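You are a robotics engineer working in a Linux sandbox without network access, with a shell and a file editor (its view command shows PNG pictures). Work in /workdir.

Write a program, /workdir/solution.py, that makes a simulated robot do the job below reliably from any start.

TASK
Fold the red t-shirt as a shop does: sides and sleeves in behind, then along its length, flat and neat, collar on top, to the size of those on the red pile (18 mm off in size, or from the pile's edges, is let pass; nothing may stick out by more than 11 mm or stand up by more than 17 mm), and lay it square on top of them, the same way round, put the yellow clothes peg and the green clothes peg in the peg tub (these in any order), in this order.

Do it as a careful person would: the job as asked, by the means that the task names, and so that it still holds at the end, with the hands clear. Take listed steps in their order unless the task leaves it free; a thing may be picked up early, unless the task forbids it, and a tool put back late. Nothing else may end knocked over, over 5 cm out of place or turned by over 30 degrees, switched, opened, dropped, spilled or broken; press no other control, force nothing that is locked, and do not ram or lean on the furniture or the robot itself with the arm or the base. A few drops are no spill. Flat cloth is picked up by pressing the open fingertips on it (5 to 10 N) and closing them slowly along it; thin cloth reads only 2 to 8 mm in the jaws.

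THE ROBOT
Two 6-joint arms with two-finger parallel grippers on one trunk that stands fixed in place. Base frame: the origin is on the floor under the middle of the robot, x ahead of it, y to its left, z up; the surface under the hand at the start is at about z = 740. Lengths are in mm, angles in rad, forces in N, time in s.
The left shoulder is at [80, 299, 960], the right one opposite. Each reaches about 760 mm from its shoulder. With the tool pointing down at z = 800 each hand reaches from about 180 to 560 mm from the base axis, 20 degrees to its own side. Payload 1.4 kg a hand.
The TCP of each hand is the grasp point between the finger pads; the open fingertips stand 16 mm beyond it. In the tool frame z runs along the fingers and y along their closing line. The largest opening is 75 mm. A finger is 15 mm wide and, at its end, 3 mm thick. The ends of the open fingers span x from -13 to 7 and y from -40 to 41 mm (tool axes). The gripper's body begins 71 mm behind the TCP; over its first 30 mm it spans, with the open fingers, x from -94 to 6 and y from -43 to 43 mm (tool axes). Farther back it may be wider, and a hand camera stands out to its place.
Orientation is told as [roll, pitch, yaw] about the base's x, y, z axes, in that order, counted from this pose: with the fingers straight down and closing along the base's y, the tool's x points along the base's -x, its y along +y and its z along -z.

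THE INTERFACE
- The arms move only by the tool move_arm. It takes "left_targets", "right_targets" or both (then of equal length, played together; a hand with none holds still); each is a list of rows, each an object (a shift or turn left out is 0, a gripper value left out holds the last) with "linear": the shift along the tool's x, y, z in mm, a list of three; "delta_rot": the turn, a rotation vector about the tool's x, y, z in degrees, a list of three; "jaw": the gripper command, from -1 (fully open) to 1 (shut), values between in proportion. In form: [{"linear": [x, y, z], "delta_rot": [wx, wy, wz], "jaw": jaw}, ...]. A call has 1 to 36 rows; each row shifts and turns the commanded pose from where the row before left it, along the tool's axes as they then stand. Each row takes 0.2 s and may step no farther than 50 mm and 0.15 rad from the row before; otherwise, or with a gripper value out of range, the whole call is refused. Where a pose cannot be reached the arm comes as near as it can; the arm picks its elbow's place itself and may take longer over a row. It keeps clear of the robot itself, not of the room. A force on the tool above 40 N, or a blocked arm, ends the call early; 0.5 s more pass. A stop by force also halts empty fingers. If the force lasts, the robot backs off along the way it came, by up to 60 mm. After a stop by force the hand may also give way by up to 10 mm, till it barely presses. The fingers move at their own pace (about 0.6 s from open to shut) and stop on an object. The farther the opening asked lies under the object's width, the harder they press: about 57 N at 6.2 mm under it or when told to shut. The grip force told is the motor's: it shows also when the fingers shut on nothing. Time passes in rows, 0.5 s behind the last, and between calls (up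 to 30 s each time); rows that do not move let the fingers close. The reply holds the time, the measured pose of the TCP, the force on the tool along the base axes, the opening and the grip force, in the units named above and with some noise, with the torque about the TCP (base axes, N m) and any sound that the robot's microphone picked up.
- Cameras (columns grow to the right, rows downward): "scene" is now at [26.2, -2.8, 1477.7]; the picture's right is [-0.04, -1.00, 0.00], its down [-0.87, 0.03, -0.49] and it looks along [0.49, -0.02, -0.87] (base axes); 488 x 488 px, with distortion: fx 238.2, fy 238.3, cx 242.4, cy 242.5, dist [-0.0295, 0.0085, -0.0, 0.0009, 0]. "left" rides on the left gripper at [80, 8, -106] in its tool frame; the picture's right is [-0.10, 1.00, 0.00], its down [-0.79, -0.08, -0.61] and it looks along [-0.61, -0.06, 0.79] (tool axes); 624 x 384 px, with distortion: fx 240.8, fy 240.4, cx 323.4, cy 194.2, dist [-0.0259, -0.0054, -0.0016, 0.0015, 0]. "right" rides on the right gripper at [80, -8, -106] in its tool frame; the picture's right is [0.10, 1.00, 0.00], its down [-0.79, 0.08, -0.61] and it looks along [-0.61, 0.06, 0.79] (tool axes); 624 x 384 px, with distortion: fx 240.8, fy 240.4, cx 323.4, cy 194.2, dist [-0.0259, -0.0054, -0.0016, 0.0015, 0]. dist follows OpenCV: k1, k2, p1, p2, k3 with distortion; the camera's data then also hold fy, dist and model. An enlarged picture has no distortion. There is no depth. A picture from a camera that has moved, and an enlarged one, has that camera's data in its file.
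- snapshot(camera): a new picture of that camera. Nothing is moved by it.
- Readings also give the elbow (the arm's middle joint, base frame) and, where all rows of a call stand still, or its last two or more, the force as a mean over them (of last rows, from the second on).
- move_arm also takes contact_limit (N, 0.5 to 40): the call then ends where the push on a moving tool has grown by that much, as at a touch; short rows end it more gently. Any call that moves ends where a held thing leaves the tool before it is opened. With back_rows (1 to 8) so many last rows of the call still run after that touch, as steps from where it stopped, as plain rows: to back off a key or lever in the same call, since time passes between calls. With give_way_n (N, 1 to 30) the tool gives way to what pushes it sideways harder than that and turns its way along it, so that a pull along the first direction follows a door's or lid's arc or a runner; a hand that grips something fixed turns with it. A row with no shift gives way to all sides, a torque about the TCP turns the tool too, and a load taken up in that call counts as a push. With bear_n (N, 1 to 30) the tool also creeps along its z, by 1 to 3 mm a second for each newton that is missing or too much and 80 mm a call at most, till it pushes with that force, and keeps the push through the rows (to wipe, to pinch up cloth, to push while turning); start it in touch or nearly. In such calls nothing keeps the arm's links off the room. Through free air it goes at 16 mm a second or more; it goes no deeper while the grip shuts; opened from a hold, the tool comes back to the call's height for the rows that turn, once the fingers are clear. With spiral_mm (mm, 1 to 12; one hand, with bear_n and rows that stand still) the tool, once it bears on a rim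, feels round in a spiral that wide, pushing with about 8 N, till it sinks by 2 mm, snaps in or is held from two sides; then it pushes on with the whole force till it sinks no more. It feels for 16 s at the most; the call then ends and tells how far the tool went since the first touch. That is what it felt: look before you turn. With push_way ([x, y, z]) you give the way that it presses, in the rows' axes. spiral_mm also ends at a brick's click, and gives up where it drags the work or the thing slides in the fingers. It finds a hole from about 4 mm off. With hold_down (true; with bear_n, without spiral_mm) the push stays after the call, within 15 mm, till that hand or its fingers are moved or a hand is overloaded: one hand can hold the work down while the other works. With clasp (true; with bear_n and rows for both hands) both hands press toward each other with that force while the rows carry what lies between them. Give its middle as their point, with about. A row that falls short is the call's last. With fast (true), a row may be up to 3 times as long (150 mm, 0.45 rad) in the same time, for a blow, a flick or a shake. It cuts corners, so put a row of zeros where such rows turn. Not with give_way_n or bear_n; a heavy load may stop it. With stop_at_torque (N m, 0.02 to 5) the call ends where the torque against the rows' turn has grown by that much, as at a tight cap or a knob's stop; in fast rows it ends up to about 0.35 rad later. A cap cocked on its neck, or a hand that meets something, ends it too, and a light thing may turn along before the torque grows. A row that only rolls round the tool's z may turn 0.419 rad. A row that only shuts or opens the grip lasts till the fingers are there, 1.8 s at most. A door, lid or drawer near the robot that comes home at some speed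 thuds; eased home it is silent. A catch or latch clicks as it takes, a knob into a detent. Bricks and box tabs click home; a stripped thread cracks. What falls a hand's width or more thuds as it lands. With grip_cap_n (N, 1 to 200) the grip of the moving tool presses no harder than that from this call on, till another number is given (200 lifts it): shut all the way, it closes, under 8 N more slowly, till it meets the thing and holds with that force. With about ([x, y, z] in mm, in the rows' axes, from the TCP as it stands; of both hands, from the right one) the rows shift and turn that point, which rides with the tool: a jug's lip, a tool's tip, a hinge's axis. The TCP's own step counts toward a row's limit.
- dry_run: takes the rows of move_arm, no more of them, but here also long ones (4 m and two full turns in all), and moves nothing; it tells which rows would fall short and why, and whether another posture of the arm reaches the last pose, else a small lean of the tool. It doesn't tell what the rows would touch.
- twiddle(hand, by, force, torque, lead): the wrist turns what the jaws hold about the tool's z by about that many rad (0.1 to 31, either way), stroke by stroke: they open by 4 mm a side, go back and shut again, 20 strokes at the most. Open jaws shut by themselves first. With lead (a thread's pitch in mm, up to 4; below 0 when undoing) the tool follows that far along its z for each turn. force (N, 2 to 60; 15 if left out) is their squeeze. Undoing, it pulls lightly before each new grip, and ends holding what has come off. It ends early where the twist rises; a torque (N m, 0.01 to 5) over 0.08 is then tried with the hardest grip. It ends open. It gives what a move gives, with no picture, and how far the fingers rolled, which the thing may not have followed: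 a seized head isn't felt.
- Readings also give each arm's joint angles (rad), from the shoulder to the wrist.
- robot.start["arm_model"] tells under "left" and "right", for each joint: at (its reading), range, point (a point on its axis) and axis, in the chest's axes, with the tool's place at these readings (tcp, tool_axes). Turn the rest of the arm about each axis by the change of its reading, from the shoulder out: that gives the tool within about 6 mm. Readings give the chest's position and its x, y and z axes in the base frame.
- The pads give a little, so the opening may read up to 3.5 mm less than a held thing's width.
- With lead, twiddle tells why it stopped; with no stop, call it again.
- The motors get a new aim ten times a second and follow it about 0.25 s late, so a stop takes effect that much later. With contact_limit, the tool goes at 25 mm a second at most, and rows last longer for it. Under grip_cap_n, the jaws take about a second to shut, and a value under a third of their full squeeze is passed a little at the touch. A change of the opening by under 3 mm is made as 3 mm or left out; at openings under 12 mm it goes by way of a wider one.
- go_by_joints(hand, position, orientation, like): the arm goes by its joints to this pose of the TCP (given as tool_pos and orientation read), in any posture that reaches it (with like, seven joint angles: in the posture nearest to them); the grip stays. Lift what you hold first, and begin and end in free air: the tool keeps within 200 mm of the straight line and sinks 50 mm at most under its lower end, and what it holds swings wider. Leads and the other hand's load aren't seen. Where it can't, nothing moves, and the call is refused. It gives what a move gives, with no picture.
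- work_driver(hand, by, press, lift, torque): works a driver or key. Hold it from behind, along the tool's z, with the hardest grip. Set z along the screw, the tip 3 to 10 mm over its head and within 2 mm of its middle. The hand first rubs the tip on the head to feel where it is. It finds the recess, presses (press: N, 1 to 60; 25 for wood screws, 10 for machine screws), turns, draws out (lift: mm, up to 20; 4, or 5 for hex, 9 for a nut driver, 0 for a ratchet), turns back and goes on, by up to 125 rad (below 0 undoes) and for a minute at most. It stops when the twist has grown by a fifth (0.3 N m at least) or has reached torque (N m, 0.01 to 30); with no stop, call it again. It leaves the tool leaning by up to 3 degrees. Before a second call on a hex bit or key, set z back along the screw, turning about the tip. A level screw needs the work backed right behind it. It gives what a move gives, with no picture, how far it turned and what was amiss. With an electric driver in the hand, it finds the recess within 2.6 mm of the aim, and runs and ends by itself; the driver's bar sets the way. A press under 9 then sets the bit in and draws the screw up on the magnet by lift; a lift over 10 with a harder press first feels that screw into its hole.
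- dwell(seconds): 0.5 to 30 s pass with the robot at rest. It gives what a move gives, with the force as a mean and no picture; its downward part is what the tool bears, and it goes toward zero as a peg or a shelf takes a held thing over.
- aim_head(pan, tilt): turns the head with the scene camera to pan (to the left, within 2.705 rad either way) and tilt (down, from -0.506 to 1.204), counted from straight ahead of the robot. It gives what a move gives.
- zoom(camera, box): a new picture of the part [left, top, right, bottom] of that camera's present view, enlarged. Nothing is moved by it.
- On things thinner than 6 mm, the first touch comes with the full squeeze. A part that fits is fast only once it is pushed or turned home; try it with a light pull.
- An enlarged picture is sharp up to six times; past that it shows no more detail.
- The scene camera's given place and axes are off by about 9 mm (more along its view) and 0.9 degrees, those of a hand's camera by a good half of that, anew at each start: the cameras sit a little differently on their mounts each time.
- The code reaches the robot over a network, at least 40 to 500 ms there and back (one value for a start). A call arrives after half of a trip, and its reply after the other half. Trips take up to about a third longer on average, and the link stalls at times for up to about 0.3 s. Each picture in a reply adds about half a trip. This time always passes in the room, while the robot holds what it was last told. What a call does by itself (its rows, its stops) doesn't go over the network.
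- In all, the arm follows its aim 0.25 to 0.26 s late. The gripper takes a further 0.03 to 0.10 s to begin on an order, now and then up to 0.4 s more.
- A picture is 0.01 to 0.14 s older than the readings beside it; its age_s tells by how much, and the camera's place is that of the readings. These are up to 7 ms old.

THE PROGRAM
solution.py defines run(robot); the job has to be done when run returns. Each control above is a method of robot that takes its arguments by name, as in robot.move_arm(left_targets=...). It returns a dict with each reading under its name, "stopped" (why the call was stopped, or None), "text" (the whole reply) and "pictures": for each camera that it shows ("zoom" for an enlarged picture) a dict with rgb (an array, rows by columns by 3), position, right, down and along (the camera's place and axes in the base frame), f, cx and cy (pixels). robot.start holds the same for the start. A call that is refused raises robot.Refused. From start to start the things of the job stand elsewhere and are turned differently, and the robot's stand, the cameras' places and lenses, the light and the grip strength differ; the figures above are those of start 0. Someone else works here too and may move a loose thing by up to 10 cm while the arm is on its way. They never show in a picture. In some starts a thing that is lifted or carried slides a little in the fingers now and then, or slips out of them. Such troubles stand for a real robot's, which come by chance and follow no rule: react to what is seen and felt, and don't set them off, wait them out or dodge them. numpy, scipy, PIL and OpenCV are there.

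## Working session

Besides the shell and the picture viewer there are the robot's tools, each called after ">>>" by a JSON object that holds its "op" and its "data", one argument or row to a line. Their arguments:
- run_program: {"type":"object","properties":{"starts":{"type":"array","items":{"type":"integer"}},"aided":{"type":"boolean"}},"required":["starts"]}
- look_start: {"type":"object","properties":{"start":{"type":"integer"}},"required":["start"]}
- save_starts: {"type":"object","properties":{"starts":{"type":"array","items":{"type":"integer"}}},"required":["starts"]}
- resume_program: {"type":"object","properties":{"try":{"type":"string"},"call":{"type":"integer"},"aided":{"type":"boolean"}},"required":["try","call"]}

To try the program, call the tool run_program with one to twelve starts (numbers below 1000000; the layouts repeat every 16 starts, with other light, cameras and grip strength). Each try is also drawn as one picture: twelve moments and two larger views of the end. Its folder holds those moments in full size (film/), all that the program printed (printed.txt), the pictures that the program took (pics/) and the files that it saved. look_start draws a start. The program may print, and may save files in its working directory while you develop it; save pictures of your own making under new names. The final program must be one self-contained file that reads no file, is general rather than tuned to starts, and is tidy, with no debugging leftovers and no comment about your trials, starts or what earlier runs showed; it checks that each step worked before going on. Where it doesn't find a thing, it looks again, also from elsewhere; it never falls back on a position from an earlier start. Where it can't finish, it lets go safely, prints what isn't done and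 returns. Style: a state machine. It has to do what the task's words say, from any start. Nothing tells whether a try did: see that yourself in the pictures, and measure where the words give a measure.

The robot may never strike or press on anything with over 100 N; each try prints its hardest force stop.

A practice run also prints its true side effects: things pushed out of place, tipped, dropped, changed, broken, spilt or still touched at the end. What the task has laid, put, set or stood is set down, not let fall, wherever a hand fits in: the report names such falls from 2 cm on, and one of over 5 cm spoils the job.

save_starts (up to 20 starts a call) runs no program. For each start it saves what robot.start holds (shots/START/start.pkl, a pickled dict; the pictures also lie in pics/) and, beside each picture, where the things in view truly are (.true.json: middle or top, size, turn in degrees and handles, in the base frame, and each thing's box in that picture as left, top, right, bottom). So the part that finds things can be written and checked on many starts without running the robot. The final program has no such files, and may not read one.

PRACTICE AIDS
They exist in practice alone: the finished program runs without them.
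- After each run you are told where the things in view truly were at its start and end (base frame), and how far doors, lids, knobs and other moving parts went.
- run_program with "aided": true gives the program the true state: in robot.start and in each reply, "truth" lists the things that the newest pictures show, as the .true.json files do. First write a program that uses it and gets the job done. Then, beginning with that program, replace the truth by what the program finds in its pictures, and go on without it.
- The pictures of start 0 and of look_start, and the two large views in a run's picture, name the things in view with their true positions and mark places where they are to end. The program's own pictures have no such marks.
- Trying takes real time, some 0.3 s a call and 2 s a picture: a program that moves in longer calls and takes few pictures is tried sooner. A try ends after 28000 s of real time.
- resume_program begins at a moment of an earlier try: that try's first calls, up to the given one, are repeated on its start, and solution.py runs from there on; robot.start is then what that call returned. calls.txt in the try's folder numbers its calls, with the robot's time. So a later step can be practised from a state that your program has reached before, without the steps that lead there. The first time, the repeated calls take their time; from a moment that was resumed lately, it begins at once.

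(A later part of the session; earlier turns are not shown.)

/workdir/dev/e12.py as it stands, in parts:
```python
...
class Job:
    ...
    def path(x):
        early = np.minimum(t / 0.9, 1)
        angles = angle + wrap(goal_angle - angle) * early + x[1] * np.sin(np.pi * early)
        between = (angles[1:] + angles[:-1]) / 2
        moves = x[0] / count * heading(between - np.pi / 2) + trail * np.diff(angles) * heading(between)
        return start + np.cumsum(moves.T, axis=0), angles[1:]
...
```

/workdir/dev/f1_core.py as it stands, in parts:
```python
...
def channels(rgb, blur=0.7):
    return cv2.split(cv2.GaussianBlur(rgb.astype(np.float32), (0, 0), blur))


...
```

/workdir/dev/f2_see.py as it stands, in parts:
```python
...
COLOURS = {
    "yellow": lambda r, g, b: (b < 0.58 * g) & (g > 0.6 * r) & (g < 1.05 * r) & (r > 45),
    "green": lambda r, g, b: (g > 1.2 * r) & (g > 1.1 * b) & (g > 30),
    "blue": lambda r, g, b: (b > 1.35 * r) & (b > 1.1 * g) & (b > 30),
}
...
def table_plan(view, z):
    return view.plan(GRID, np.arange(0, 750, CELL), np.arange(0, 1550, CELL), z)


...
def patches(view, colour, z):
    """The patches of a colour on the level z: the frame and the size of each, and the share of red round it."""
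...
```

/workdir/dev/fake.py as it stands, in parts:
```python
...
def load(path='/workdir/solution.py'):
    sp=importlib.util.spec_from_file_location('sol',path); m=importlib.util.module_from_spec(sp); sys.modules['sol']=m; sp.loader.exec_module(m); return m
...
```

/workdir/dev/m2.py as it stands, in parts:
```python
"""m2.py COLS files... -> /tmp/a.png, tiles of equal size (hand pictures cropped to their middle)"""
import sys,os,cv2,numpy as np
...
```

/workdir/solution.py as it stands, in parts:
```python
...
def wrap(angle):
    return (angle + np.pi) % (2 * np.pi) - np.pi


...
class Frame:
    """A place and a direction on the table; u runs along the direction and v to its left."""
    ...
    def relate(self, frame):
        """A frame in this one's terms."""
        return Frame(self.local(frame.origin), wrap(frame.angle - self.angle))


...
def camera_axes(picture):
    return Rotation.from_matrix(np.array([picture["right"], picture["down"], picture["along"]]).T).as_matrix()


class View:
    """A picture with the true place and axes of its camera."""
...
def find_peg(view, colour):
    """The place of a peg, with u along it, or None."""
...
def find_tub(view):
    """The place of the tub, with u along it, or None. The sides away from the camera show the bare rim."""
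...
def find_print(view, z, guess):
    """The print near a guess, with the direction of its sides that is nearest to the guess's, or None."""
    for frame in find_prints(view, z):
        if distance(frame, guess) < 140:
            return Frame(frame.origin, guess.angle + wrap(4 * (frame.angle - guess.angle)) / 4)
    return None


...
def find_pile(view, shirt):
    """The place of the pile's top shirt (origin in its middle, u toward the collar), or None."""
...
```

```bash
    """The place of the pile's top shirt (origin in its middle, u toward the collar), or None."""
    for mark in find_prints(view, PILE_LEVEL):
        if abs(shirt.local(mark.origin)[1]) > 130:
            frame, share = fit_pattern(view, PILE_MARKS, Frame(mark.origin - PILE_PRINT, 0), 60, 0.8, PILE_LEVEL)
            log('pile share', round(share, 2))  # DEV
            if share > 0.6:
                return frame
    return None


def cloth_outline(view, z, pile=None):
    """Points round the largest red patch on the level z, leaving out the pile if its place is given."""
    red = is_red(table_plan(view, z)).astype(np.uint8)
    if pile is not None:
        box = [at(corner, level) for corner in pile.world(rectangle(*np.add(PILE, 12))) for level in (TABLE, PILE_TOP)]
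        cells = np.round(GRID.local(view.onto(view.project(box), z)) / CELL).astype(np.int32)
        cv2.fillConvexPoly(red, cv2.convexHull(cells[:, ::-1].copy()), 0)
    red = cv2.morphologyEx(red, cv2.MORPH_OPEN, np.ones((3, 3)))
    found = contours(cv2.morphologyEx(red, cv2.MORPH_CLOSE, np.ones((3, 3))))
    if not found:
        raise Trouble("the shirt is not in view")
    return found[0]


def border(points, start, end, sign):
    """The straight line v = offset + slope * u along one side of an outline, between two values of u."""
    us = np.arange(start, end, 6.0)
    near = np.abs(points[:, 0] - us[:, None]) < 3
    seen = near.any(axis=1)
    if seen.sum() < 5:
        raise Trouble("an edge of the shirt is not in view")
    us, vs = us[seen], sign * np.where(near, sign * points[:, 1], -np.inf).max(axis=1)[seen]
    weights = np.ones(len(us))
    for _ in range(10):
        slope, offset = np.polyfit(us, vs, 1, w=weights)
        weights = (1 + ((vs - offset - slope * us) / 3) ** 2) ** -0.5
    return np.array([offset, slope])


class Strip:
    """The shirt with its sides folded in. Its frame lies in the middle of the hem, with u toward the collar."""

    def __init__(self, outline, guess):
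        left, right = (border(guess.local(outline), 30, 440, sign) for sign in SIGNS)
        offset, slope = (left + right) / 2
        frame = guess.place(Frame((0, offset), np.arctan(slope)))
        self.frame = frame.place(Frame((border(frame.local(outline)[:, ::-1], -85, 85, -1)[0], 0), 0))
        self.outline = self.frame.local(outline)
        self.length = self.outline[:, 0].max()
        self.widths = np.array([(left - right) @ [1, u] for u in (30, 440)])

    def edges(self, u):
        """The v of the left and the right edge."""
        return np.array([border(self.outline, u - 45, u + 45, sign) @ [1, u] for sign in SIGNS])
E
cat > dev/f3_hands.py <<'E'


# ---------------------------------------------------------------- pinching, holding and sliding

PINCH_FORCE = 7.0
DRAG_STEP, DRAG_OPENING = 18.0, 70.0


def pinch_poses(arm, spots, yaw, pitch=0.0, z=CLOTH, skew=0.6):
    """Poses for a pinch that the arm's reach and the base plate allow, those nearest to a wanted one first.

    spots holds places on the table, the better ones first; each pose comes with the index of its place.
    """
    choices = np.array(list(product(range(len(spots)), np.arange(-skew, skew + 0.01, 0.1), np.arange(-0.5, 0.88, 0.05))))
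    for index, turned, tip in choices[np.argsort(np.sum(((choices - [0, 0, pitch]) / [3, 0.3, 0.35]) ** 2, axis=1))]:
        point, tool = at(spots[int(index)], z + 7 * abs(np.sin(tip))), attitude(yaw + turned, tip)
        q = arm.solve((point + 35 * UP, tool))
        q = q if q is None else arm.solve((point + at(6 * heading(arm.outward(point)), 0), tool))
        if q is not None:
            push = arm.give(q, -1.15 * PINCH_FORCE * UP)
            if arm.clears_plate(q + push + arm.friction(q) * np.clip(push / 0.003, -1, 1)):
                yield int(index), (point, tool)


def pinch(body, poses, opening, force):
    """Presses the open fingertips on the cloth, closes them along it and lifts a little."""
    body.travel({s: (point + 35 * UP, tool) for s, (point, tool) in poses.items()}, dict.fromkeys(poses, opening))
    for s, (p, t) in poses.items(): log('pinch', s, p, np.degrees(facing(t)))  # DEV
    heights = [24, 14, 7, 2] + [0] * 11
    forces = force * np.r_[0, 0, 0, 0, 0.3, 0.6, np.linspace(0.85, 1.15, 9)]
    widths = np.r_[[opening] * 6, np.linspace(opening, 0, 7), 0, 0]
    tracks = {}
    for side, (point, tool) in poses.items():
        arm = body.arms[side]
        angles = [arm.reach((point + height * UP, tool), 0.3) for height in heights]
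        tracks[side] = [q + arm.give(q, -push * UP) for q, push in zip(angles, forces)]
    body.run(tracks, dict.fromkeys(poses, widths), settle=False)
    for s in poses: log('closed', s, body.arms[s].pose()[0] - poses[s][0], body.arms[s].width, body.arms[s].force)  # DEV
    body.follow({s: [(point + height * UP, tool) for height in (0, 8, 16)] for s, (point, tool) in poses.items()})


def pinch_up(body, side, spots, yaw, skew=0.6):
    """Pinches up flat cloth at the first of some spots that the hand can get at, and returns that spot's index."""
    arm, misses = body.arms[side], 0
    for index, pose in islice(pinch_poses(arm, spots, yaw, skew=skew), 14):
        try:
            pinch(body, {side: pose}, 38 + 8 * misses, PINCH_FORCE + misses)
        except Barred:
            continue
        if arm.holds():
            return index
        misses += 1
        if misses == 3:
            raise Trouble(f"the {side} hand's pinch takes no cloth")
    raise Barred(f"the {side} hand cannot get at the shirt")


def withdraw(body, sides, opening=22.0):
    """Opens the fingers and draws them back along themselves."""
    body.grip(sides, opening)
    paths = {}
    for side in sides:
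        point, tool = body.arms[side].goal()
        paths[side] = [(point - tool[:, 2] * back + rise * UP, tool)
                       for back, rise in ((10, 0), (22, 2), (30, 15), (30, 45), (30, 75))]
    body.follow(paths)


def carry(body, paths):
    """Takes the cloth along paths with both hands, and checks that they still have it."""
    body.follow(paths)
    err(body, *SIDES)  # DEV
    if not all(arm.holds() for arm in body.arms.values()):
        raise Trouble("the shirt slipped out of a hand")


class Hold:
    """Both hands' grips on a line across the shirt; the frame lies in the middle of that line.

    A knot is the frame's x, y, z and angle, and how far the fingers tip toward the collar and toward each other.
    """

    def __init__(self, body, frame):
        goals = {side: arm.goal() for side, arm in body.arms.items()}
        self.body = body
        self.grips = {s: frame.local(goals[s][0]) + [0, sign * SPREAD] for s, sign in zip(SIDES, SIGNS)}
        self.tools = {s: spun(goals[s][1], -frame.angle) for s in SIDES}
        self.knot = [*frame.origin, np.mean([goals[s][0][2] for s in SIDES]), frame.angle, 0, 0]

    def move(self, knots, step):
        """Goes through knots; where an arm is barred, the fingers trail less."""
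        for ease in (0, 0.15, 0.3):
            paths = {s: [] for s in SIDES}
            for x, y, z, angle, trail, inward in resample([self.knot, *knots], step):
                for s, sign in zip(SIDES, SIGNS):
                    tool = spun(tipped(self.tools[s], [trail - ease, -sign * inward]), angle)
                    paths[s].append((at(Frame((x, y), angle).world(self.grips[s]), z), tool))
            try:
                carry(self.body, paths)
            except Barred:
                log('barred', ease)  # DEV
                continue
            self.knot = knots[-1]
            return
        raise Barred("the hands cannot carry the shirt there")

    def release(self):
        """Opens the fingers and takes them off the fold sideways."""
        self.body.grip(SIDES, 30)
        across, paths = Frame((0, 0), self.knot[3]).axes[1], {}
        for side, sign in zip(SIDES, SIGNS):
            point, tool = self.body.arms[side].goal()
            paths[side] = [(point + at(sign * out * across, rise), tool)
                           for out, rise in ((10, 3), (22, 8), (34, 18), (42, 45), (42, 80))]
        self.body.follow(paths)


def slide(body, start, end, z, force):
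    """Presses the right hand's open fingertips on a stack and slides it from one frame to another."""
    arm = body.arms["right"]
    farthest = max(start, end, key=lambda frame: arm.range_to(frame.origin))
    short = max(0, arm.range_to(farthest.origin) - 560)
    grip = farthest.local(farthest.origin - short * heading(arm.outward(farthest.origin)))
    knots = np.array([[*frame.world(grip), z, frame.angle] for frame in (start, end)])
    yaw = np.average([arm.outward(knot) - knot[3] for knot in knots],
                     weights=[max(arm.range_to(knot) - 450, 20) for knot in knots])
    pull = at(0.5 * (force + 4) * unit(knots[1, :2] - knots[0, :2]), 0)

    def pose(knot):
        return knot[:3], attitude(yaw + knot[3], np.clip((arm.range_to(knot) - 470) / 230, 0, 0.6))

    def pressed(pose, share=0.0):
        q = arm.reach(pose, 0.5)
        return q + arm.give(q, share * pull - force * UP)

    def above(pose, heights):
        return [arm.reach((pose[0] + height * UP, pose[1]), 0.5) for height in heights]

    first = pose(knots[0])
    body.travel({"right": (first[0] + 70 * UP, first[1])}, {"right": DRAG_OPENING})
    body.run({"right": above(first, (40, 20, 8)) + [pressed(first)] * 2}, settle=False)
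    p0 = arm.pose()[0]; log('pressed', p0 - first[0], arm.force)  # DEV
    path = [pressed(first, 0.5)] + [pressed(pose(knot), 1.0) for knot in resample(knots, DRAG_STEP)]
    body.run({"right": path}, settle=False)
    log('drag miss', (arm.pose()[0] - p0)[:2] - (knots[-1] - knots[0])[:2], arm.force)  # DEV
    body.run({"right": [pressed(arm.pose())] + above(arm.pose(), (0, 10, 30, 70))})


def peg_pose(arm, frame, z, pitch):
    """The pose that holds a peg lying at a frame on the level z, and how far it is from an easy one."""
    options = []
    for yaw in (frame.angle, frame.angle + np.pi):
        twist = abs(wrap(yaw - arm.outward(frame.origin)))
        point, tool = at(frame.origin, z + 4), attitude(yaw, pitch)
        q = arm.solve((point - 2 * UP, tool), 0.55) if twist < 2.0 else None
        if q is not None and arm.solve((point + 70 * UP, arm.pose(q)[1]), 0.3) is not None:
            options.append((stride((point, tool), arm.pose(q))[1] + 0.05 * twist, (point, arm.pose(q)[1])))
    return min(options, key=lambda option: option[0], default=(np.inf, None))
E
cat > dev/f4_job.py <<'E'


# ---------------------------------------------------------------- the job

PARK = {"left": (np.array([290.0, 230, 930]), attitude(-0.2)), "right": (np.array([230.0, -540, 930]), attitude(-0.9))}
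STRIP_WIDTH = 205.0     # between the two side folds
COLLAR_PART = 243.0     # from the collar to the cross fold
RIDGE = 44.0            # of the cloth on each side of the cross fold, this much stands between the fingers
INSIDE, SPREAD, INWARD, LIFT, PINCH_PITCH = 46.0, 3.0, 0.3, "roll", 0.5
FETCH_FORCE, RETURN_FORCE = 9.0, 8.0
PEG_GRIP, PEG_LIFT = 20.0, 54.0


class Job:
    """The steps of the job. Each raises Trouble if it finds that it has not worked."""

    def __init__(self, robot):
        self.body = Body(robot)
        self.eyes = Eyes(self.body)
        self.left, self.right = self.body.arms["left"], self.body.arms["right"]
        self.shirt = self.home = self.pile = self.tub = self.lane = self.strip = self.load = None
        self.pegs = {}
        self.undone = {"shirt": "the shirt is not folded and laid on the pile"}
        self.undone.update({colour: f"the {colour} peg is not in the tub" for colour in PEGS})

    # ------------------------------------------------------------ looking

    def park(self, sides=SIDES):
        self.body.travel({side: PARK[side] for side in sides})

    def views(self, side, spots, depth):
        """The scene camera's view of some spots, then a hand camera's from over each, with the scene's between."""
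        for spot in spots:
            yield self.eyes.close_up(spots, 150)
            try:
                yield self.eyes.look_at(side, at(spot, TABLE + 20), depth)
            except Barred:
                continue

    def seek(self, name, find, views):
        for view in views:
            found = find(view)
            seen(name, view, found)  # DEV
            if found is not None:
                return found
        raise Trouble(f"the {name} is not to be seen")

    def left_views(self):
        return self.views("left", [(300, 200), (480, 190), (260, 90), (400, 240), (560, 80)], 380)

    def see_tub(self):
        self.tub = self.seek("tub", find_tub, self.left_views())

    def see_peg(self, colour):
        self.pegs[colour] = self.seek(colour + " peg", lambda view: find_peg(view, colour), self.left_views())

    def pile_views(self, middle):
        return self.views("right", middle + np.array([[0, 0], [-70, 0], [70, 40]]), 400)

    def see_pile(self, middle):
        """Finds the pile near a point: by its own top shirt, or by the print of the shirt laid on it."""
        def by_load(view):
            mark = find_print(view, PILE_TOP + 16, Frame(middle, self.pile.angle).place(self.load))
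            return mark and mark.place(self.load.relate(Frame((0, 0), 0)))

        self.park()
        find = by_load if self.load else lambda view: find_pile(view, self.strip.frame if self.strip else self.shirt)
        self.pile = self.seek("pile", find, self.pile_views(middle))

    # ------------------------------------------------------------ getting ready

    def calibrate(self):
        """Finds the spread shirt, and on it how the arms and the cameras truly stand."""
        body, eyes = self.body, self.eyes
        self.park()
        aims = ((-0.3, 1.0), (-0.1, 1.1), (-0.5, 0.9))
        shirt = self.seek("spread shirt", find_flat_shirt, (eyes.aim(*aim) for aim in aims))
        overview, middle, shots = eyes.close_up(shirt.world(SHIRT)), shirt.origin[1], []
        for side, corners in (("right", ((320, max(middle - 250, -480)), (600, 0))),
                              ("left", ((310, -190), (540, min(middle + 330, 170))))):
            arm = body.arms[side]
            for pose in survey_poses(arm, shirt, *corners, 12):
                try:
                    body.travel({side: pose}, {side: OPEN})
                except Barred:
                    continue
                shots.append((side, arm.joints, eyes.hand_picture(side)))
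            self.park([side])
            eyes.fit_mount(side, [picture for hand, _, picture in shots if hand == side])
        self.shirt, misfits = eyes.fit_arms(shots, shirt)
        log('misfit', misfits, 'shirt', self.shirt.origin, np.degrees(self.shirt.angle))  # DEV
        if np.median(misfits) > 9:
            raise Trouble("the hands' pictures of the shirt do not agree")
        eyes.fit_scene(overview, self.shirt)
        eyes.scene()

    def survey(self):
        """Finds the pile, the tub and the pegs, and picks a lane for the folding that both hands reach."""
        self.see_pile(self.shirt.world([170, -400]))
        self.home = self.pile
        self.see_tub()
        for colour in PEGS:
            self.see_peg(colour)
        left_edge = min(17, rim(self.tub, TUB)[:, 1].min() - 30)
        hem = max(205, self.shirt.origin[0] - 45)
        slant = (hem - 205) / 500
        self.lane = Frame((hem, left_edge - STRIP_WIDTH / 2 + 200 * slant), -slant)

    def clear_lane(self):
        """Sets aside any peg that lies in the lane."""
        def gap(peg):
            return room(self.lane.place(Frame((245, 0), 0)), (510, STRIP_WIDTH), rim(peg, PEG))

        for colour in PEGS:
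            if gap(self.pegs[colour]) > 16:
                continue
            others = np.vstack([rim(self.tub, TUB)] + [rim(self.pegs[c], PEG) for c in PEGS if c != colour])
            nearest = np.clip(self.shirt.origin[0], 235, 268) + 45
            spots = [Frame(xy, 0) for xy in product(np.arange(nearest, 420, 10),
                                                    self.tub.origin[1] + np.arange(-100, 135, 10))]
            spot = max(spots, key=lambda s: min(gap(s) - 10, room(s, (90, 50), others), 25)
                       - 0.02 * distance(s, self.pegs[colour]))
            self.move_peg(colour, lambda _: spot, TABLE)
            if gap(self.pegs[colour]) < 10:
                raise Trouble(f"the {colour} peg still lies in the way")

    # ------------------------------------------------------------ the shirt

    def take_shirt(self):
        """Pinches the line of the left fold: the left hand at the hem, the right hand at the shoulder."""
        body, left, right = self.body, self.left, self.right
        self.park()
        shirt, share = fit_pattern(self.eyes.close_up(self.shirt.world(SHIRT), 110), Outline([SHIRT]), self.shirt, 120)
        log('shirt again', self.shirt.local(shirt.origin), np.degrees(shirt.angle - self.shirt.angle), share)  # DEV
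        if share > 0.5 and distance(shirt, self.shirt) > 8:
            self.shirt = shirt
        shirt, top, us = self.shirt, np.array([450, STRIP_WIDTH / 2]), np.arange(13, 46, 4.0)
        hem = us[pinch_up(body, "left", [shirt.world([u, top[1]]) for u in us], shirt.angle, 0.5)]
        self.grips = np.array([hem, top[0]])
        point = at(np.maximum(left.goal()[0][:2] + [3, 0], [215, -np.inf]), CLOTH + 30)
        body.glide({"left": (point, attitude(self.shirt.angle, -0.3, -0.7))})
        for _ in range(4):
            pull = next(d for d in range(400) if right.range_to(shirt.world(top - [d, 0])) < 632)
            if not pull:
                break
            point, shirt = self.draw_nearer(point, shirt, top, pull + 12)
        shoulder = shirt.world(top)
        for lean in (-0.9, -1.05, None):
            try:
                pinch_up(body, "right", [shoulder], 0.7 * right.outward(shoulder) + 0.3 * shirt.angle)
                break
            except Barred:
                if lean is None:
                    raise
                body.glide({"left": (left.goal()[0] + [0, 12, 0], attitude(self.shirt.angle, -0.3, lean))})

    def draw_nearer(self, point, shirt, top, pull):
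        """Draws the shirt by its hem, back and then up, and looks where its shoulder has come to."""
        heights = np.arange(330.0)
        hanging = np.sqrt(heights ** 2 + 340 * heights)
        gains = hanging - 170 * np.arcsinh(hanging / 170)
        back = min(pull, point[0] - 215)
        height = np.interp(np.interp(point[2] - CLOTH, heights, gains) + pull - back, gains, heights)
        point = at(point[:2] - [back, 0], CLOTH + height)
        self.body.glide({"left": (point, attitude(self.shirt.angle, -0.3, -0.7))})
        guess = shirt.place(Frame((-pull, 0), 0))
        outward = self.right.outward(guess.world(top))
        self.body.travel({"right": (at(guess.world(top) - 100 * heading(outward - 0.1), CLOTH + 130),
                                    attitude(outward - 0.2, 0.2))})
        corner = Outline([SHIRT], lambda u, v: (u > 300) & (v > 50))
        shirt, share = fit_pattern(self.eyes.hand_view("right"), corner, guess, 70, 0.4)
        log('upper', point, guess.world(top), shirt.world(top), np.degrees(shirt.angle), share)  # DEV
        return point, shirt if share > 0.3 else guess

    def fold_sides(self):
        """Hangs the shirt from the left fold and lays it down to and fro, so that both sides come to lie behind."""
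        body, lane, span, middle = self.body, self.lane, np.ptp(self.grips), self.grips.mean()
        starts = {side: arm.goal() for side, arm in body.arms.items()}
        line = starts["right"][0] - starts["left"][0]
        taut, along = span + 12, at(heading(lane.angle), 0)
        turn_at, height, run = -STRIP_WIDTH / 2 - 12, STRIP_WIDTH + 8, 230.0
        top = at(lane.world([middle, turn_at + run]), TABLE + 395)

        def hands(left, right):
            return {"left": (top, attitude(lane.angle, *left)), "right": (top, attitude(lane.angle + right[0], *right[1:]))}

        def sweep(count, first, last, place):
            paths = {side: [] for side in SIDES}
            for t in fractions(count):
                centre, direction, length = place(t)
                for side, sign in zip(SIDES, SIGNS):
                    paths[side].append((centre - sign * length / 2 * unit(direction), blend(first[side], last[side], t)[1]))
            carry(body, paths)

        def lift(t):
            early, centre = min(1, 2 * t), starts["left"][0] + line / 2
            direction = at(heading(bearing(line) + t * wrap(lane.angle - bearing(line))),
                           (1 - early) * line[2] / span + early * 0.1)
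            return (centre + (top - centre) * [t, t, min(1, 1.3 * t)], direction,
                    np.interp(t, [0, 1], [np.linalg.norm(line), taut]))

        def lay_side(t):
            out = run * (1 - t)
            z = np.interp(out, [0, 115, 195, run], [height, height + 112, 382, 395])
            return at(lane.world([middle, turn_at + out]), TABLE + z), along + 0.1 * np.clip((z - 290) / 105, 0, 1) * UP, taut

        def lay_front(t):
            z = TABLE + 13 + (1 - t) * (height - 13) + 10 * np.sin(np.pi * t)
            return at(lane.world([middle, turn_at + t * (STRIP_WIDTH + 5)]), z), along, np.interp(t, [0.8, 1], [taut, span + 5])

        high, low = hands((0, -0.7), (0.3, 0.5)), hands((-0.1, -0.95), (0.15, 0.5))
        sweep(15, starts, high, lift)
        sweep(13, high, low, lay_side)
        sweep(13, low, hands((-0.4, -0.3), (0.3, 0.55, -0.2)), lay_front)
        withdraw(body, SIDES)
        self.see_strip()

    def see_strip(self):
        self.park()
        view = self.eyes.close_up(self.lane.world(rectangle(500, 260) + [250, 0]))
        self.strip = strip = Strip(cloth_outline(view, TABLE + 5, self.pile), self.lane)
        seen('strip', view, strip.frame); log('strip widths', strip.widths, 'length', strip.length, 'edges', strip.edges(245))  # DEV
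        if strip.length < 440 or strip.widths.min() < 160 or strip.widths.max() > 250:
            raise Trouble("the sides of the shirt did not fold in")

    def fetch_pile(self):
        """Slides the pile up beside the shirt, where both hands reach over it."""
        outline = self.strip.frame.world(self.strip.outline)
        goal = Frame((max(335, self.shirt.origin[0] + 55), 0), max(self.strip.frame.angle, 0) + 0.05)
        beside = goal.local(outline)
        goal = goal.place(Frame((0, beside[np.abs(beside[:, 0]) < 140, 1].min() - PILE[1] / 2 - 14), 0))
        self.undone["pile"] = "the pile is not back in its place"
        for attempt in range(5):
            off = goal.relate(self.pile)
            log('pile off', off.origin, np.degrees(off.angle))  # DEV
            if attempt and abs(off.origin[0]) < 10 and -12 < off.origin[1] < 10 and abs(off.angle) < 0.07:
                return
            aim = goal.place(Frame((0, -min(14, distance(goal, self.pile) / 15)), 0))
            slide(self.body, self.pile, aim, PILE_TOP, FETCH_FORCE)
            self.see_pile(aim.origin)
        if distance(goal, self.pile) > 30:
            raise Trouble("the pile does not come beside the shirt")

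    def take_middle(self):
        """Pinches up all layers across the middle of the strip; the first pinch only raises the ridge."""
        body, frame, u = self.body, self.strip.frame, self.strip.length - COLLAR_PART
        edges = self.strip.edges(u)
        half = max(np.ptp(edges) / 2 - INSIDE, 48)
        line = frame.place(Frame((u, edges.mean()), 0))
        poses = {side: (at(line.world([0, sign * half]), CLOTH + 5), attitude(line.angle - sign * np.pi / 2, PINCH_PITCH))
                 for side, sign in zip(SIDES, SIGNS)}
        body.travel({s: (poses[s][0] + at(25 * sign * line.axes[1], 90), poses[s][1]) for s, sign in zip(SIDES, SIGNS)})
        for attempt, force in enumerate((8, 10, 10)):
            pinch(body, poses, 66, force)
            log('grip widths', [arm.width for arm in body.arms.values()])  # DEV
            if attempt and all(arm.holds(5.7 if attempt == 1 else 4.5) for arm in body.arms.values()):
                self.hold = Hold(body, line)
                return
            body.grip(SIDES, 66)
        raise Trouble("the pinch does not take all layers of the shirt")

    def lay_on_pile(self):
        """Lifts the strip by its middle, so that it doubles, and lays it on the pile from the collar end on."""
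        hold, pile, hang = self.hold, self.pile, COLLAR_PART - RIDGE
        line, collar = Frame(hold.knot[:2], hold.knot[3]), PILE[0] / 2 + 3

        def over_lane(u, height, trail, inward):
            return [*line.world([u, 0]), TABLE + height, line.angle, trail, inward * INWARD]

        def over_pile(back, height, trail, inward):
            return [*pile.world([collar - back * hang, 0]), PILE_TOP + height * hang, pile.angle, trail, inward * INWARD]

        back = max(-200, 245 - line.origin[0])
        if LIFT == "roll":
            lift = [over_lane(-40, 90, 0.1, 0.3), over_lane(back + 60, 130, 0.2, 0.5), over_lane(back, 130, 0.3, 0.5),
                    over_lane(back + 90, 235, 0.2, 1), over_lane(back + 110, 275, 0.2, 1)]
        elif LIFT == "peel":
            lift = [over_lane(25, 90, 0.1, 0.5), over_lane(70, 190, 0.1, 1), over_lane(70, 275, 0.2, 1)]
        else:
            lift = [over_lane(0, 90, 0.1, 0.5), over_lane(0, 275, 0.2, 1)]
        hold.move(lift, 24)
        shot(self, 'c2')  # DEV
        hold.move([over_pile(0.08, 1.17, 0.3, 1), over_pile(-0.07, 1.15, 0.3, 1)], 22)
        shot(self, 'c3')  # DEV
        hold.move([over_pile(*knot) for knot in ((-0.04, 1.0, 0.3, 1), (0.26, 0.885, 0.3, 1), (0.61, 0.6, 0.35, 0.8),
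                                                 (0.9, 0.25, 0.35, 0.3), (1.0, 0.06, 0.35, 0))], 16)
        hold.release()

    def check_shirt(self):
        """Measures the folded shirt against the pile."""
        self.park()
        pile, view = self.pile, self.eyes.close_up(self.pile.world(rectangle(*PILE)), 50)
        mark = find_print(view, PILE_TOP + 16, pile)
        seen('load', view, mark)  # DEV
        if mark is None:
            raise Trouble("the shirt's front does not show on the pile")
        self.load = pile.relate(mark)
        outline = pile.local(cloth_outline(view, PILE_TOP + 8))
        log('packet', outline.min(axis=0), outline.max(axis=0), np.ptp(outline, axis=0), 'print', self.load.origin, np.degrees(self.load.angle))  # DEV
        if (np.abs(outline).max(axis=0) > np.divide(PILE, 2) + 30).any():
            raise Trouble("the shirt does not lie square on the pile")
        del self.undone["shirt"]

    def return_pile(self):
        """Slides the pile, with the shirt on it, back to where it stood."""
        for _ in range(4):
            off = self.home.relate(self.pile)
            log('home off', off.origin, np.degrees(off.angle))  # DEV
            if np.linalg.norm(off.origin) < 22 and abs(off.angle) < 0.2:
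                self.undone.pop("pile", None)
                return
            slide(self.body, self.pile, self.home, PILE_TOP + 8, RETURN_FORCE)
            self.pile = self.home
            self.see_pile(self.home.origin)
        raise Trouble("the pile does not go back to its place")

    # ------------------------------------------------------------ the pegs

    def take_peg(self, colour, goal, level):
        """Grips a peg, after a last look from just above it, and lifts it. Returns the fingers' pitch."""
        body, arm = self.body, self.left
        for _ in range(5):
            peg = self.pegs[colour]
            z = TUB_FLOOR if room(self.tub, TUB, peg.origin) < 0 else TABLE
            pitch = min(np.arange(-0.5, 0.51, 0.1), key=lambda p: 0.3 * abs(p) + 2 * peg_pose(arm, peg, z, p)[0]
                        + min(peg_pose(arm, goal, level, p)[0], 9))
            pose = peg_pose(arm, peg, z, pitch)[1]
            if pose is None:
                raise Trouble(f"the {colour} peg is out of reach")
            body.travel({"left": (pose[0] + 75 * UP, pose[1])}, {"left": 48})
            view = self.eyes.hand_view("left")
            found = find_peg(view, colour)
            seen(colour + ' peg', view, found)  # DEV
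            if found is None:
                self.see_peg(colour)
                continue
            self.pegs[colour] = found
            if distance(found, peg) < 12 and abs(np.sin(found.angle - peg.angle)) < 0.2:
                break
        else:
            raise Trouble(f"the {colour} peg does not stay in view")
        point = at(found.origin, pose[0][2])
        tool = spun(pose[1], wrap(2 * (found.angle - peg.angle)) / 2)
        log('peg pose', point, np.degrees(facing(tool)), tool[:, 2] * 100)  # DEV
        body.follow({"left": [(point + height * UP, tool) for height in (60, 45, 30, 18, 8, 0)]})
        body.grip(["left"], 0, grip_cap_n=PEG_GRIP)
        body.follow({"left": [(point + share * PEG_LIFT * UP, tool) for share in fractions(3)]})
        if not arm.holds(10):
            raise Trouble(f"the {colour} peg is not in the fingers")
        return pitch

    def move_peg(self, colour, find_goal, level):
        """Carries a peg low to a goal and sets it down there. find_goal is given the hand's view, if there is one."""
        body, arm, goal = self.body, self.left, find_goal(None)
        pitch = self.take_peg(colour, goal, level)
        for _ in range(4):
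            pose = peg_pose(arm, goal, level + 2, pitch)[1]
            if pose is None:
                raise Trouble(f"the place for the {colour} peg is out of reach")
            point, tool = pose
            body.travel({"left": (at(point, TABLE + 4 + PEG_LIFT), tool)})
            err(body, "left")  # DEV
            before, goal = goal, find_goal(self.eyes.hand_view("left"))
            if not arm.holds(10):
                raise Trouble(f"the {colour} peg slipped out of the fingers")
            if distance(before, goal) < 12 and abs(np.sin(goal.angle - before.angle)) < 0.15:
                break
        point, tool = at(goal.origin, point[2]), spun(tool, wrap(2 * (goal.angle - before.angle)) / 2)
        body.follow({"left": [(point + height * UP, tool) for height in (46, 34, 22, 10, 0)]})
        err(body, "left")  # DEV
        body.grip(["left"], arm.width + 13, grip_cap_n=200)
        body.follow({"left": [(point + height * UP, tool) for height in (12, 30, 55, 85)]})
        self.pegs[colour] = goal
        self.see_near(colour)

    def see_near(self, colour):
        """Looks for a peg with the left hand as it stands, and failing that from elsewhere."""
        views = chain([self.eyes.hand_view("left")], self.left_views())
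        self.pegs[colour] = self.seek(colour + " peg", lambda view: find_peg(view, colour), views)

    def in_tub(self, colour):
        return bool((np.abs(self.tub.local(rim(self.pegs[colour], PEG))) < np.divide(TUB, 2) + 4).all())

    def berth(self, colour, view):
        """The place for a peg along one side of the tub: the side that the other peg leaves free."""
        if view is not None:
            tub = find_tub(view)
            seen('tub', view, tub)  # DEV
            self.tub = tub or self.seek("tub", find_tub, self.left_views())
        other = next(self.pegs[c] for c in PEGS if c != colour)
        away = other.origin if room(self.tub, TUB, other.origin) < 0 else self.left.base
        return self.tub.place(Frame((0, -np.copysign(17, self.tub.local(away)[1])), 0))

    def put_pegs(self):
        """Puts each peg in the tub, unless it is seen to lie there."""
        self.park()
        self.see_tub()
        for colour in PEGS:
            self.see_peg(colour)
        for colour in PEGS:
            if not self.in_tub(colour):
                self.move_peg(colour, lambda view: self.berth(colour, view), TUB_FLOOR)
            if not self.in_tub(colour):
                raise Trouble(f"the {colour} peg does not lie in the tub")
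            self.undone.pop(colour, None)

    # ------------------------------------------------------------ ending

    def let_go(self):
        """Sets down what the hands hold, opens them and takes them clear."""
        def ground(point):
            for frame, size, level in ((self.pile, np.add(PILE, 40), PILE_TOP + 12), (self.tub, np.add(TUB, 20), TUB_RIM)):
                if frame is not None and room(frame, size, point) < 0:
                    return level
            return TABLE + 6

        def shift(sides, height):
            goals = {side: self.body.arms[side].goal() for side in sides}
            if goals:
                self.body.glide({s: (at(point, height(point)), tool) for s, (point, tool) in goals.items()})

        holding = [side for side, arm in self.body.arms.items() if arm.holds()]
        for step in (lambda: shift(holding, ground), lambda: self.body.grip(SIDES, 45, grip_cap_n=200),
                     lambda: shift(SIDES, lambda point: max(point[2], TABLE + 150)),
                     lambda: self.park(["left"]), lambda: self.park(["right"])):
            try:
                step()
            except (Trouble, self.body.robot.Refused):
                continue


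# state: (tries, the state that follows, the state to go on with when all tries have failed)
STATES = {
    "calibrate": (2, "survey", None),
    "survey": (2, "clear_lane", None),
    "clear_lane": (3, "take_shirt", "take_shirt"),
    "take_shirt": (2, "fold_sides", "put_pegs"),
    "fold_sides": (1, "fetch_pile", "put_pegs"),
    "fetch_pile": (2, "take_middle", "return_pile"),
    "take_middle": (2, "lay_on_pile", "return_pile"),
    "lay_on_pile": (1, "check_shirt", "check_shirt"),
    "check_shirt": (1, "return_pile", "return_pile"),
    "return_pile": (2, "put_pegs", "put_pegs"),
    "put_pegs": (5, None, None),
}


def run(robot):
    job, state, failures = Job(robot), "calibrate", 0
    while state:
        tries, following, fallback = STATES[state]
        try:
            getattr(job, state)()
            state, failures = following, 0
        except (Trouble, robot.Refused) as trouble:
            print(f"{state}: {str(trouble)[:200]}")
            job.let_go()
            state, failures = (state, failures + 1) if failures + 1 < tries else (fallback, 0)
    job.let_go()
    print("Not done: " + "; ".join(job.undone.values()) + "." if job.undone else "Done.")
E
sed -i 's/from itertools import islice, product/from itertools import chain, islice, product/' dev/f1_core.py
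cat > dev/mk.py <<'E'
"""mk.py [OVERLAY [RUN STEP]...] : solution.py from the parts; without an overlay the final form"""
import sys,glob,pickle,base64,zlib,os,re
D='/workdir/dev/'
text=''.join(open(D+p+'.py').read() for p in ('f1_core','f2_see','f3_hands','f4_job'))
if len(sys.argv)<2:
    text=''.join(l for l in text.splitlines(True) if not l.rstrip().endswith('# DEV'))
else:
    S=[]
    for run,step in zip(sys.argv[2::2],sys.argv[3::2]):
        out=[]
        for d in sorted(glob.glob(f'/workdir/runs/{run}*'),key=lambda d:int(re.findall(r'\d+',d)[-1])):
            f=f'{d}/state_{step}.pkl'
            if not os.path.exists(f): continue
            s=pickle.load(open(f,'rb')); s['step']=step
            moves=[int(l.split()[0]) for l in open(d+'/calls.txt') if l.split()[-1] in('move_arm','dwell','aim_head') and int(l.split()[0])<=s['n']]
            s['n']=moves[-1]; S.append(s); out.append(f"{os.path.basename(d)}:{s['n']}")
        print(step,*out)
    text+=open(D+'o_base.py').read()+f"\nSAVED = pickle.loads(zlib.decompress(base64.b64decode({base64.b64encode(zlib.compress(pickle.dumps(S)))!r})))\n"+open(D+sys.argv[1]+'.py').read()
open('/workdir/solution.py','w').write(text)
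E
cat > dev/o_base.py <<'E'


# ================================================================ DEV
import pickle, time, base64, zlib, traceback
np.set_printoptions(precision=1, suppress=True, linewidth=200)
LOGF = open('log.txt', 'a'); JOB = []; COUNT = [0]
def log(*a):
    print(*a, file=LOGF, flush=True)
class Spy:
    def __init__(self, robot):
        self._r = robot; self.start = robot.start; self.Refused = robot.Refused; self.n = 0; self.t = robot.start.get('time_s', 0); self.seen = {}; self.piles = {}; self.note(robot.start.get('truth'))
    def note(self, truth):
        for t in truth or []:
            old = self.seen.get(t['name'])
            if old and 'peg' in t['name'] and 'centre' in t and np.linalg.norm(np.subtract(old['centre'], t['centre'])) > 4: log('      moved', t['name'], old['centre'], t['centre'], t.get('yaw'), t.get('tilt'))
            self.seen[t['name']] = t
            if 'folded' in t['name']: self.piles[t['centre'][2] > 760] = t
    def __getattr__(self, name):
        f = getattr(self._r, name)
        def g(**k):
            r = f(**k); self.n += 1
            if name == 'dry_run' and 'every row' in r['text']: return r
            rows = max([len(v) for kk, v in k.items() if kk.endswith('targets')] + [0])
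            opts = {kk: v for kk, v in k.items() if not kk.endswith('targets')}
            t = r.get('time_s', self.t); self.t = t
            extra = [l for l in r['text'].split('\n') if not l.startswith(('left_', 'right_', 'left joints', 'right joints', 'chest', 'head', 'time_s', 'truth'))]
            st = ''
            if 'left_width' in r and name in ('move_arm', 'dwell', 'go_by_joints'):
                st = ' '.join(f"{s[0]}:w{r[s+'_width']} F{r[s+'_wrist_force']}" for s in SIDES if s + '_targets' in k or name != 'move_arm')
            log(f"  #{self.n} t={t} {name} {rows or ''} {opts or ''} {st} {r['stopped'] or ''} {' | '.join(extra)[:300] if name not in ('snapshot','zoom') else ''}")
            self.note(r.get('truth'))
            return r
        return g
def save_view(name, v):
    cv2.imwrite(name + '.jpg', v.rgb[:, :, ::-1], [cv2.IMWRITE_JPEG_QUALITY, 93]); pickle.dump(vars(v), open(name + '.pkl', 'wb'))
def err(body, *sides):
    for side in sides:
        a = body.arms[side]; p, R = a.pose(); g, G = a.goal()
        log(f"{side} at {p} err {p-g} w {a.width} tool z {R[:,2]*100}")
def true_frame(job, t, turn=0):
    T0 = job.true0; S = getattr(job, 'shirt0', None) or job.shirt or T0
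    return S.place(T0.relate(Frame(t['centre'], np.radians(t['yaw'] + turn))))
def seen(name, view, found):
    job = JOB[0]; R = job.body.robot; COUNT[0] += 1; tag = f"v{COUNT[0]:02d}_{name.replace(' ', '_')}"; save_view(tag, view); s = ''
    t = R.piles.get(True) if name == 'pile' else R.seen.get({'tub': 'peg tub'}.get(name, name.replace(' peg', ' clothes peg')))
    if t and found is not None and 'yaw' in t and job.true0:
        e = true_frame(job, t, 90 * (name == 'pile')).relate(found); s = f"ERR {e.origin} {np.degrees(wrap(2 * e.angle) / 2):.1f}"
    if name in ('strip', 'load') and 'red t-shirt' in R.seen and job.true0:
        t = R.seen['red t-shirt']; F = found if name == 'strip' else job.pile; f = lambda p: np.r_[F.local(job.shirt0.world(job.true0.local(np.array(p)))), p[2]].round().astype(int).tolist()
        s = f"top_z {t['top_z']} neck {f(t['neck']) if t.get('neck') else None} own {[f(p) for p in t.get('own_corners', [])]}"
    if name == 'pile': s += ' ' + str([(p['centre'][:2], p['yaw']) for k, p in sorted(R.piles.items(), reverse=True)])
    log('seen', tag, 'scene' if view.place[2] > 1400 else 'hand', None if found is None else f"{found.origin} {np.degrees(found.angle):.1f}", s)
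def shot(job, name, hands=(), box=((190, 90), (700, 90), (190, -400), (700, -400))):
    save_view(name, job.eyes.close_up(np.array(box), 20))
    for s in hands: save_view(name + s, job.eyes.hand_view(s))
    t = job.body.robot.seen.get('red t-shirt')
    if t: log(name, 'truth', 'top', t['top_z'], 'neck', t.get('neck'), 'own', np.array(t.get('own_corners', 0)).astype(int).tolist())
def pack(v):
    if isinstance(v, (Frame, Strip, Hold)): return ('@' + type(v).__name__, {k: pack(x) for k, x in vars(v).items() if k != 'body'})
    return {k: pack(x) for k, x in v.items()} if isinstance(v, dict) else v
def unpack(v, body):
    if isinstance(v, tuple) and len(v) == 2 and isinstance(v[0], str) and v[0][0] == '@':
        o = object.__new__(globals()[v[0][1:]]); vars(o).update(unpack(v[1], body))
        if v[0] == '@Hold': o.body = body
        return o
    return {k: unpack(x, body) for k, x in v.items()} if isinstance(v, dict) else v
def mark(job, name):
    state = dict(arms={s: dict(vars(a)) for s, a in job.body.arms.items()}, eyes=(job.eyes.shift, job.eyes.spin), n=job.body.robot.n,
                 job=pack({k: v for k, v in vars(job).items() if k not in ('body', 'eyes', 'left', 'right')}))
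    pickle.dump(state, open('state_' + name + '.pkl', 'wb')); log('=====', name, job.body.robot.n, job.body.robot.t)
HEMS = [(197,-104),(188,-188),(248,-257),(234,-245),(234,-295),(264,-282),(184,-245),(200,-200),(234,-95),(194,-100),(184,-245),(234,-245),(284,-195),(234,-245),(192,-98),(256,-90)]
def layout_of(robot):
    T = {t['name']: t for t in robot.start.get('truth') or []}
    if not T: return -1
    C = np.array(T['red t-shirt']['own_corners'])[:2, :2].mean(0)
    c = [i for i, h in enumerate(HEMS) if np.linalg.norm(C - h) < 3]
    if len(c) > 1:
        g = T['green clothes peg']['centre'][0] if 'green clothes peg' in T else 0
        c = [{342: 3, 269: 11, 379: 13, 281: 6, 301: 10}[min((342, 269, 379, 281, 301), key=lambda v: abs(v - g))]]
    return c[0] if c else -1
def run(robot):
    robot = Spy(robot); job = Job(robot); JOB[:] = [job]; state, failures = 'calibrate', 0; job.true0 = None; job.lay = -1
    if robot.start['time_s'] < 1:
        t = robot.seen.get('red t-shirt'); job.lay = layout_of(robot)
        if t: hem = np.array(t['own_corners'])[:2, :2].mean(0); job.true0 = Frame(hem, bearing(np.array(t['neck'][:2]) - hem))
    else:
        saved = min(SAVED, key=lambda s: sum(np.abs(s['arms'][h]['joints'] - np.array(robot.start[h + '_joint angles'])[JOINTS]).sum() for h in SIDES))
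        for h in SIDES: vars(job.body.arms[h]).update(saved['arms'][h])
        job.eyes.shift, job.eyes.spin = saved['eyes']; robot.n = saved['n']; vars(job).update(unpack(saved['job'], job.body)); state = saved['step']; job.eyes.scene()
    setup(job)
    while state:
        tries, following, fallback = STATES[state]
        try:
            mark(job, state); getattr(job, state)()
            if state == 'calibrate': job.shirt0 = job.shirt
            after(job, state)
            state, failures = following, 0
        except (Trouble, robot.Refused) as trouble:
            print(f"{state}: {str(trouble)[:150]}"); log('TROUBLE', state, trouble); log(traceback.format_exc()[-600:]); save_view('trouble_' + state, job.eyes.scene())
            job.let_go()
            state, failures = (state, failures + 1) if failures + 1 < tries else (fallback, 0)
    mark(job, 'end'); job.let_go()
    print('t', robot.t, 'undone', list(job.undone))
def after(job, state): pass
E
cat > dev/o_dry.py <<'E'

# cloth-free: perception, drags, pegs
def test_drags(job):
    R = job.body.robot; home = job.home
    outline = Outline([job.shirt.world(SHIRT)]).points
    d = max([d for d in range(0, 200, 5) if room(Frame(home.origin + [0, d], home.angle), PILE, outline) > 25] + [0]); log('room', d)
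    if d < 60: return
    def state():
        job.eyes.look_at('right', at(job.pile.origin, 780), 380)
        a, b = (true_frame(job, R.piles[k], 90) for k in (True, False)); r = a.relate(b)
        return np.r_[r.origin, np.degrees(r.angle)]
    s0 = state()
    for force, step, opening in DRAGS[job.lay % len(DRAGS)]:
        globals().update(DRAG_STEP=step, DRAG_OPENING=opening)
        for goal in (Frame(home.origin + [0, d], home.angle), home):
            slide(job.body, job.pile, goal, PILE_TOP, force); job.see_pile(goal.origin); s1 = state(); e = goal.relate(job.pile)
            log('DRAG', force, step, opening, 'd', d, 'slip', s1 - s0, 'off', e.origin, round(np.degrees(e.angle), 1)); s0 = s1
DRAGS = [[(9, 18, 70), (15, 18, 70), (9, 40, 70)], [(15, 18, 70), (9, 18, 30), (9, 18, 70)], [(15, 40, 70), (5, 18, 70), (21, 18, 70)]]
def setup(job):
    Job.test_drags = test_drags
    STATES.update(survey=(2, 'test_drags', None), test_drags=(1, 'put_pegs', 'put_pegs'))
E
python3 dev/mk.py o_dry; python3 -m pyflakes solution.py 2>/dev/null | head; python3 -c "import ast;ast.parse(open('solution.py').read())"
```

```text
(no output)
```

```bash
cd /workdir; python3 dev/mk.py; cp solution.py /tmp/sol_final.py; cat > dev/t_see.py <<'E'
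import sys,pickle,glob,json,os,time; sys.path.insert(0,'/tmp')
from sol_final import *
np.set_printoptions(precision=1,suppress=True,linewidth=200)
def view(f):
    v=View.__new__(View); vars(v).update(pickle.load(open(f,'rb'))); return v
def fs(f): return None if f is None else (f.origin.round(1).tolist(),round(np.degrees(f.angle),1))
if __name__=='__main__':
  for s in (0,1,2,3,4,5,6,7,8,9,12,15):
    d=f'/workdir/runs/028_start{s}'
    f=[f for f in (f'{d}/state_tuck.pkl',f'{d}/state_roll.pkl') if os.path.exists(f)][0]; J=pickle.load(open(f,'rb'))['job']
    F=Frame(*J['pile'][1:]); t=time.time(); p=find_pile(view(d+'/e1.pkl'),Frame(*J['strip'][1:])); t=time.time()-t
    out=[s,'pile',fs(p and F.relate(p)),round(t,1)]
    if os.path.exists(d+'/g1right.pkl'):
        a=find_print(view(d+'/f3.pkl'),797,F); G=Frame(*pickle.load(open(d+'/state_end.pkl','rb'))['job']['pile'][1:]); b=find_print(view(d+'/g1right.pkl'),797,G)
        out+=['load',fs(a and F.relate(a)),fs(b and G.relate(b))]
    print(*out)
  for s in range(16):
    st=pickle.load(open(f'/workdir/shots/{s}/start.pkl','rb')); T={}
    for f in glob.glob(f'/workdir/shots/{s}/pics/*.true.json'):
        for t in json.load(open(f))['things']: T[t['name']]=t
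    out=[s]
    for cam in ('scene','left'):
        p=st['pictures'][cam]; v=View(p,p['position'],camera_axes(p))
        for n,f in (('peg tub',find_tub(v)),('green clothes peg',find_peg(v,'green')),('yellow clothes peg',find_peg(v,'yellow'))):
            out.append('-' if f is None else f"{np.linalg.norm(f.origin-T[n]['centre'][:2]):.0f}/{np.degrees(wrap(2*(f.angle-np.radians(T[n]['yaw'])))/2):.0f}")
        out.append('|')
    print(*out)
E
python3 dev/t_see.py
```

```text
0 pile ([-0.0, 0.6], np.float64(-0.2)) 0.1 load ([-23.4, -1.7], np.float64(2.5)) ([-22.4, -9.0], np.float64(-0.1))
1 pile ([0.1, 0.9], np.float64(-0.7)) 0.1 load ([-31.4, -1.8], np.float64(-0.0)) ([-29.2, -6.1], np.float64(-1.6))
2 pile ([-0.2, 1.0], np.float64(-0.1)) 0.1 load ([-36.9, 1.1], np.float64(2.8)) ([-24.4, -34.3], np.float64(0.8))
3 pile ([-0.3, 0.4], np.float64(-0.2)) 0.1 load ([-58.4, 9.3], np.float64(3.2)) ([-56.5, 1.0], np.float64(0.0))
4 pile ([0.2, -0.3], np.float64(-0.7)) 0.1 load ([-25.9, 6.6], np.float64(2.5)) ([-30.3, -1.0], np.float64(2.3))
5 pile ([0.6, 0.6], np.float64(0.0)) 0.1 load ([-52.5, -0.4], np.float64(5.4)) ([-48.6, -9.6], np.float64(4.4))
6 pile ([-1.4, -0.3], np.float64(-0.0)) 0.1 load ([-53.2, -0.5], np.float64(-2.0)) ([-48.3, -6.1], np.float64(-2.9))
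7 pile ([0.1, 0.8], np.float64(-0.1)) 0.1 load ([-52.3, 3.7], np.float64(0.1)) ([-50.9, -6.9], np.float64(-7.2))
8 pile ([-0.0, 0.8], np.float64(-0.3)) 0.1 load ([-52.9, 5.1], np.float64(2.5)) ([-53.9, 4.3], np.float64(0.8))
9 pile ([-0.9, 0.3], np.float64(-0.4)) 0.1 load ([-25.0, -19.7], np.float64(-0.1)) ([-25.5, -23.0], np.float64(-1.9))
12 pile ([-0.7, 0.4], np.float64(-0.7)) 0.1
15 pile ([0.1, 1.0], np.float64(-0.4)) 0.1 load ([-41.1, 9.9], np.float64(0.3)) ([-43.7, 5.7], np.float64(-0.1))
0 7/0 4/1 6/-1 | 33/0 30/-1 24/-2 |
1 4/-2 7/-1 7/2 | 17/0 17/-1 17/-2 |
2 - - 451/78 | - 20/1 21/-2 |
3 - - 24/1 | - 9/-2 7/-1 |
4 - - - | 13/0 6/-2 5/-3 |
5 - 29/-1 28/3 | 37/-2 22/-3 13/-2 |
6 22/0 20/-0 25/1 | 13/-2 12/-1 - |
7 7/0 7/2 9/-0 | 12/0 15/2 - |
8 35/0 - 29/4 | 7/0 1/-1 3/-0 |
9 8/0 12/-1 9/-0 | 25/0 18/-1 19/-2 |
10 5/0 4/0 8/-1 | 4/0 6/3 - |
11 - - 19/2 | - 8/-1 12/-0 |
12 23/-0 - 25/-0 | 16/2 28/-0 23/2 |
13 - 14/-1 8/0 | 5/2 14/2 6/3 |
14 - 15/0 18/2 | 5/0 11/-0 6/-0 |
15 15/0 - 13/1 | 3/0 7/-1 6/-1 |
```

```bash
cd /workdir; cat > /tmp/t.py <<'E'
import sys; sys.path.insert(0,'/workdir/dev')
from t_see import *
ims=[]
for s in (2,8,12,15):
    st=pickle.load(open(f'/workdir/shots/{s}/start.pkl','rb')); p=st['pictures']['scene']; v=View(p,p['position'],camera_axes(p))
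    print(s,fs(find_peg(v,'yellow')),[(fs(f),z) for f,z,r,_ in patches(v,'green',749)][:3])
    plan=table_plan(v,749); m=plan.copy(); c=channels(plan)
    m[COLOURS['yellow'](*c)]=(255,255,0); m[COLOURS['green'](*c)]=(0,255,0); m[COLOURS['blue'](*c)]=(0,0,255)
    ims.append(m[::-1,::-1])
cv2.imwrite('/tmp/a.png',np.vstack([np.hstack(ims[:2]),np.hstack(ims[2:])])[:,:,::-1][::1,::1])
a=cv2.imread('/tmp/a.png'); cv2.imwrite('/tmp/a.png',cv2.resize(a,None,fx=0.7,fy=0.7,interpolation=cv2.INTER_AREA))
E
python3 /tmp/t.py
```

```text
2 ([540.7, -229.3], np.float64(7.6)) [(([339.8, -20.0], np.float64(180.0)), array([63. , 16.5]))]
8 ([391.1, 310.3], np.float64(6.8)) [(([288.5, 120.1], np.float64(164.1)), array([66.8, 18.2]))]
12 ([318.0, 217.4], np.float64(-68.1)) [(([447.0, 20.5], np.float64(180.0)), array([40.5, 13.5]))]
15 ([356.7, 378.4], np.float64(69.2)) [(([295.8, 271.1], np.float64(56.3)), array([67.6, 20.2]))]
```

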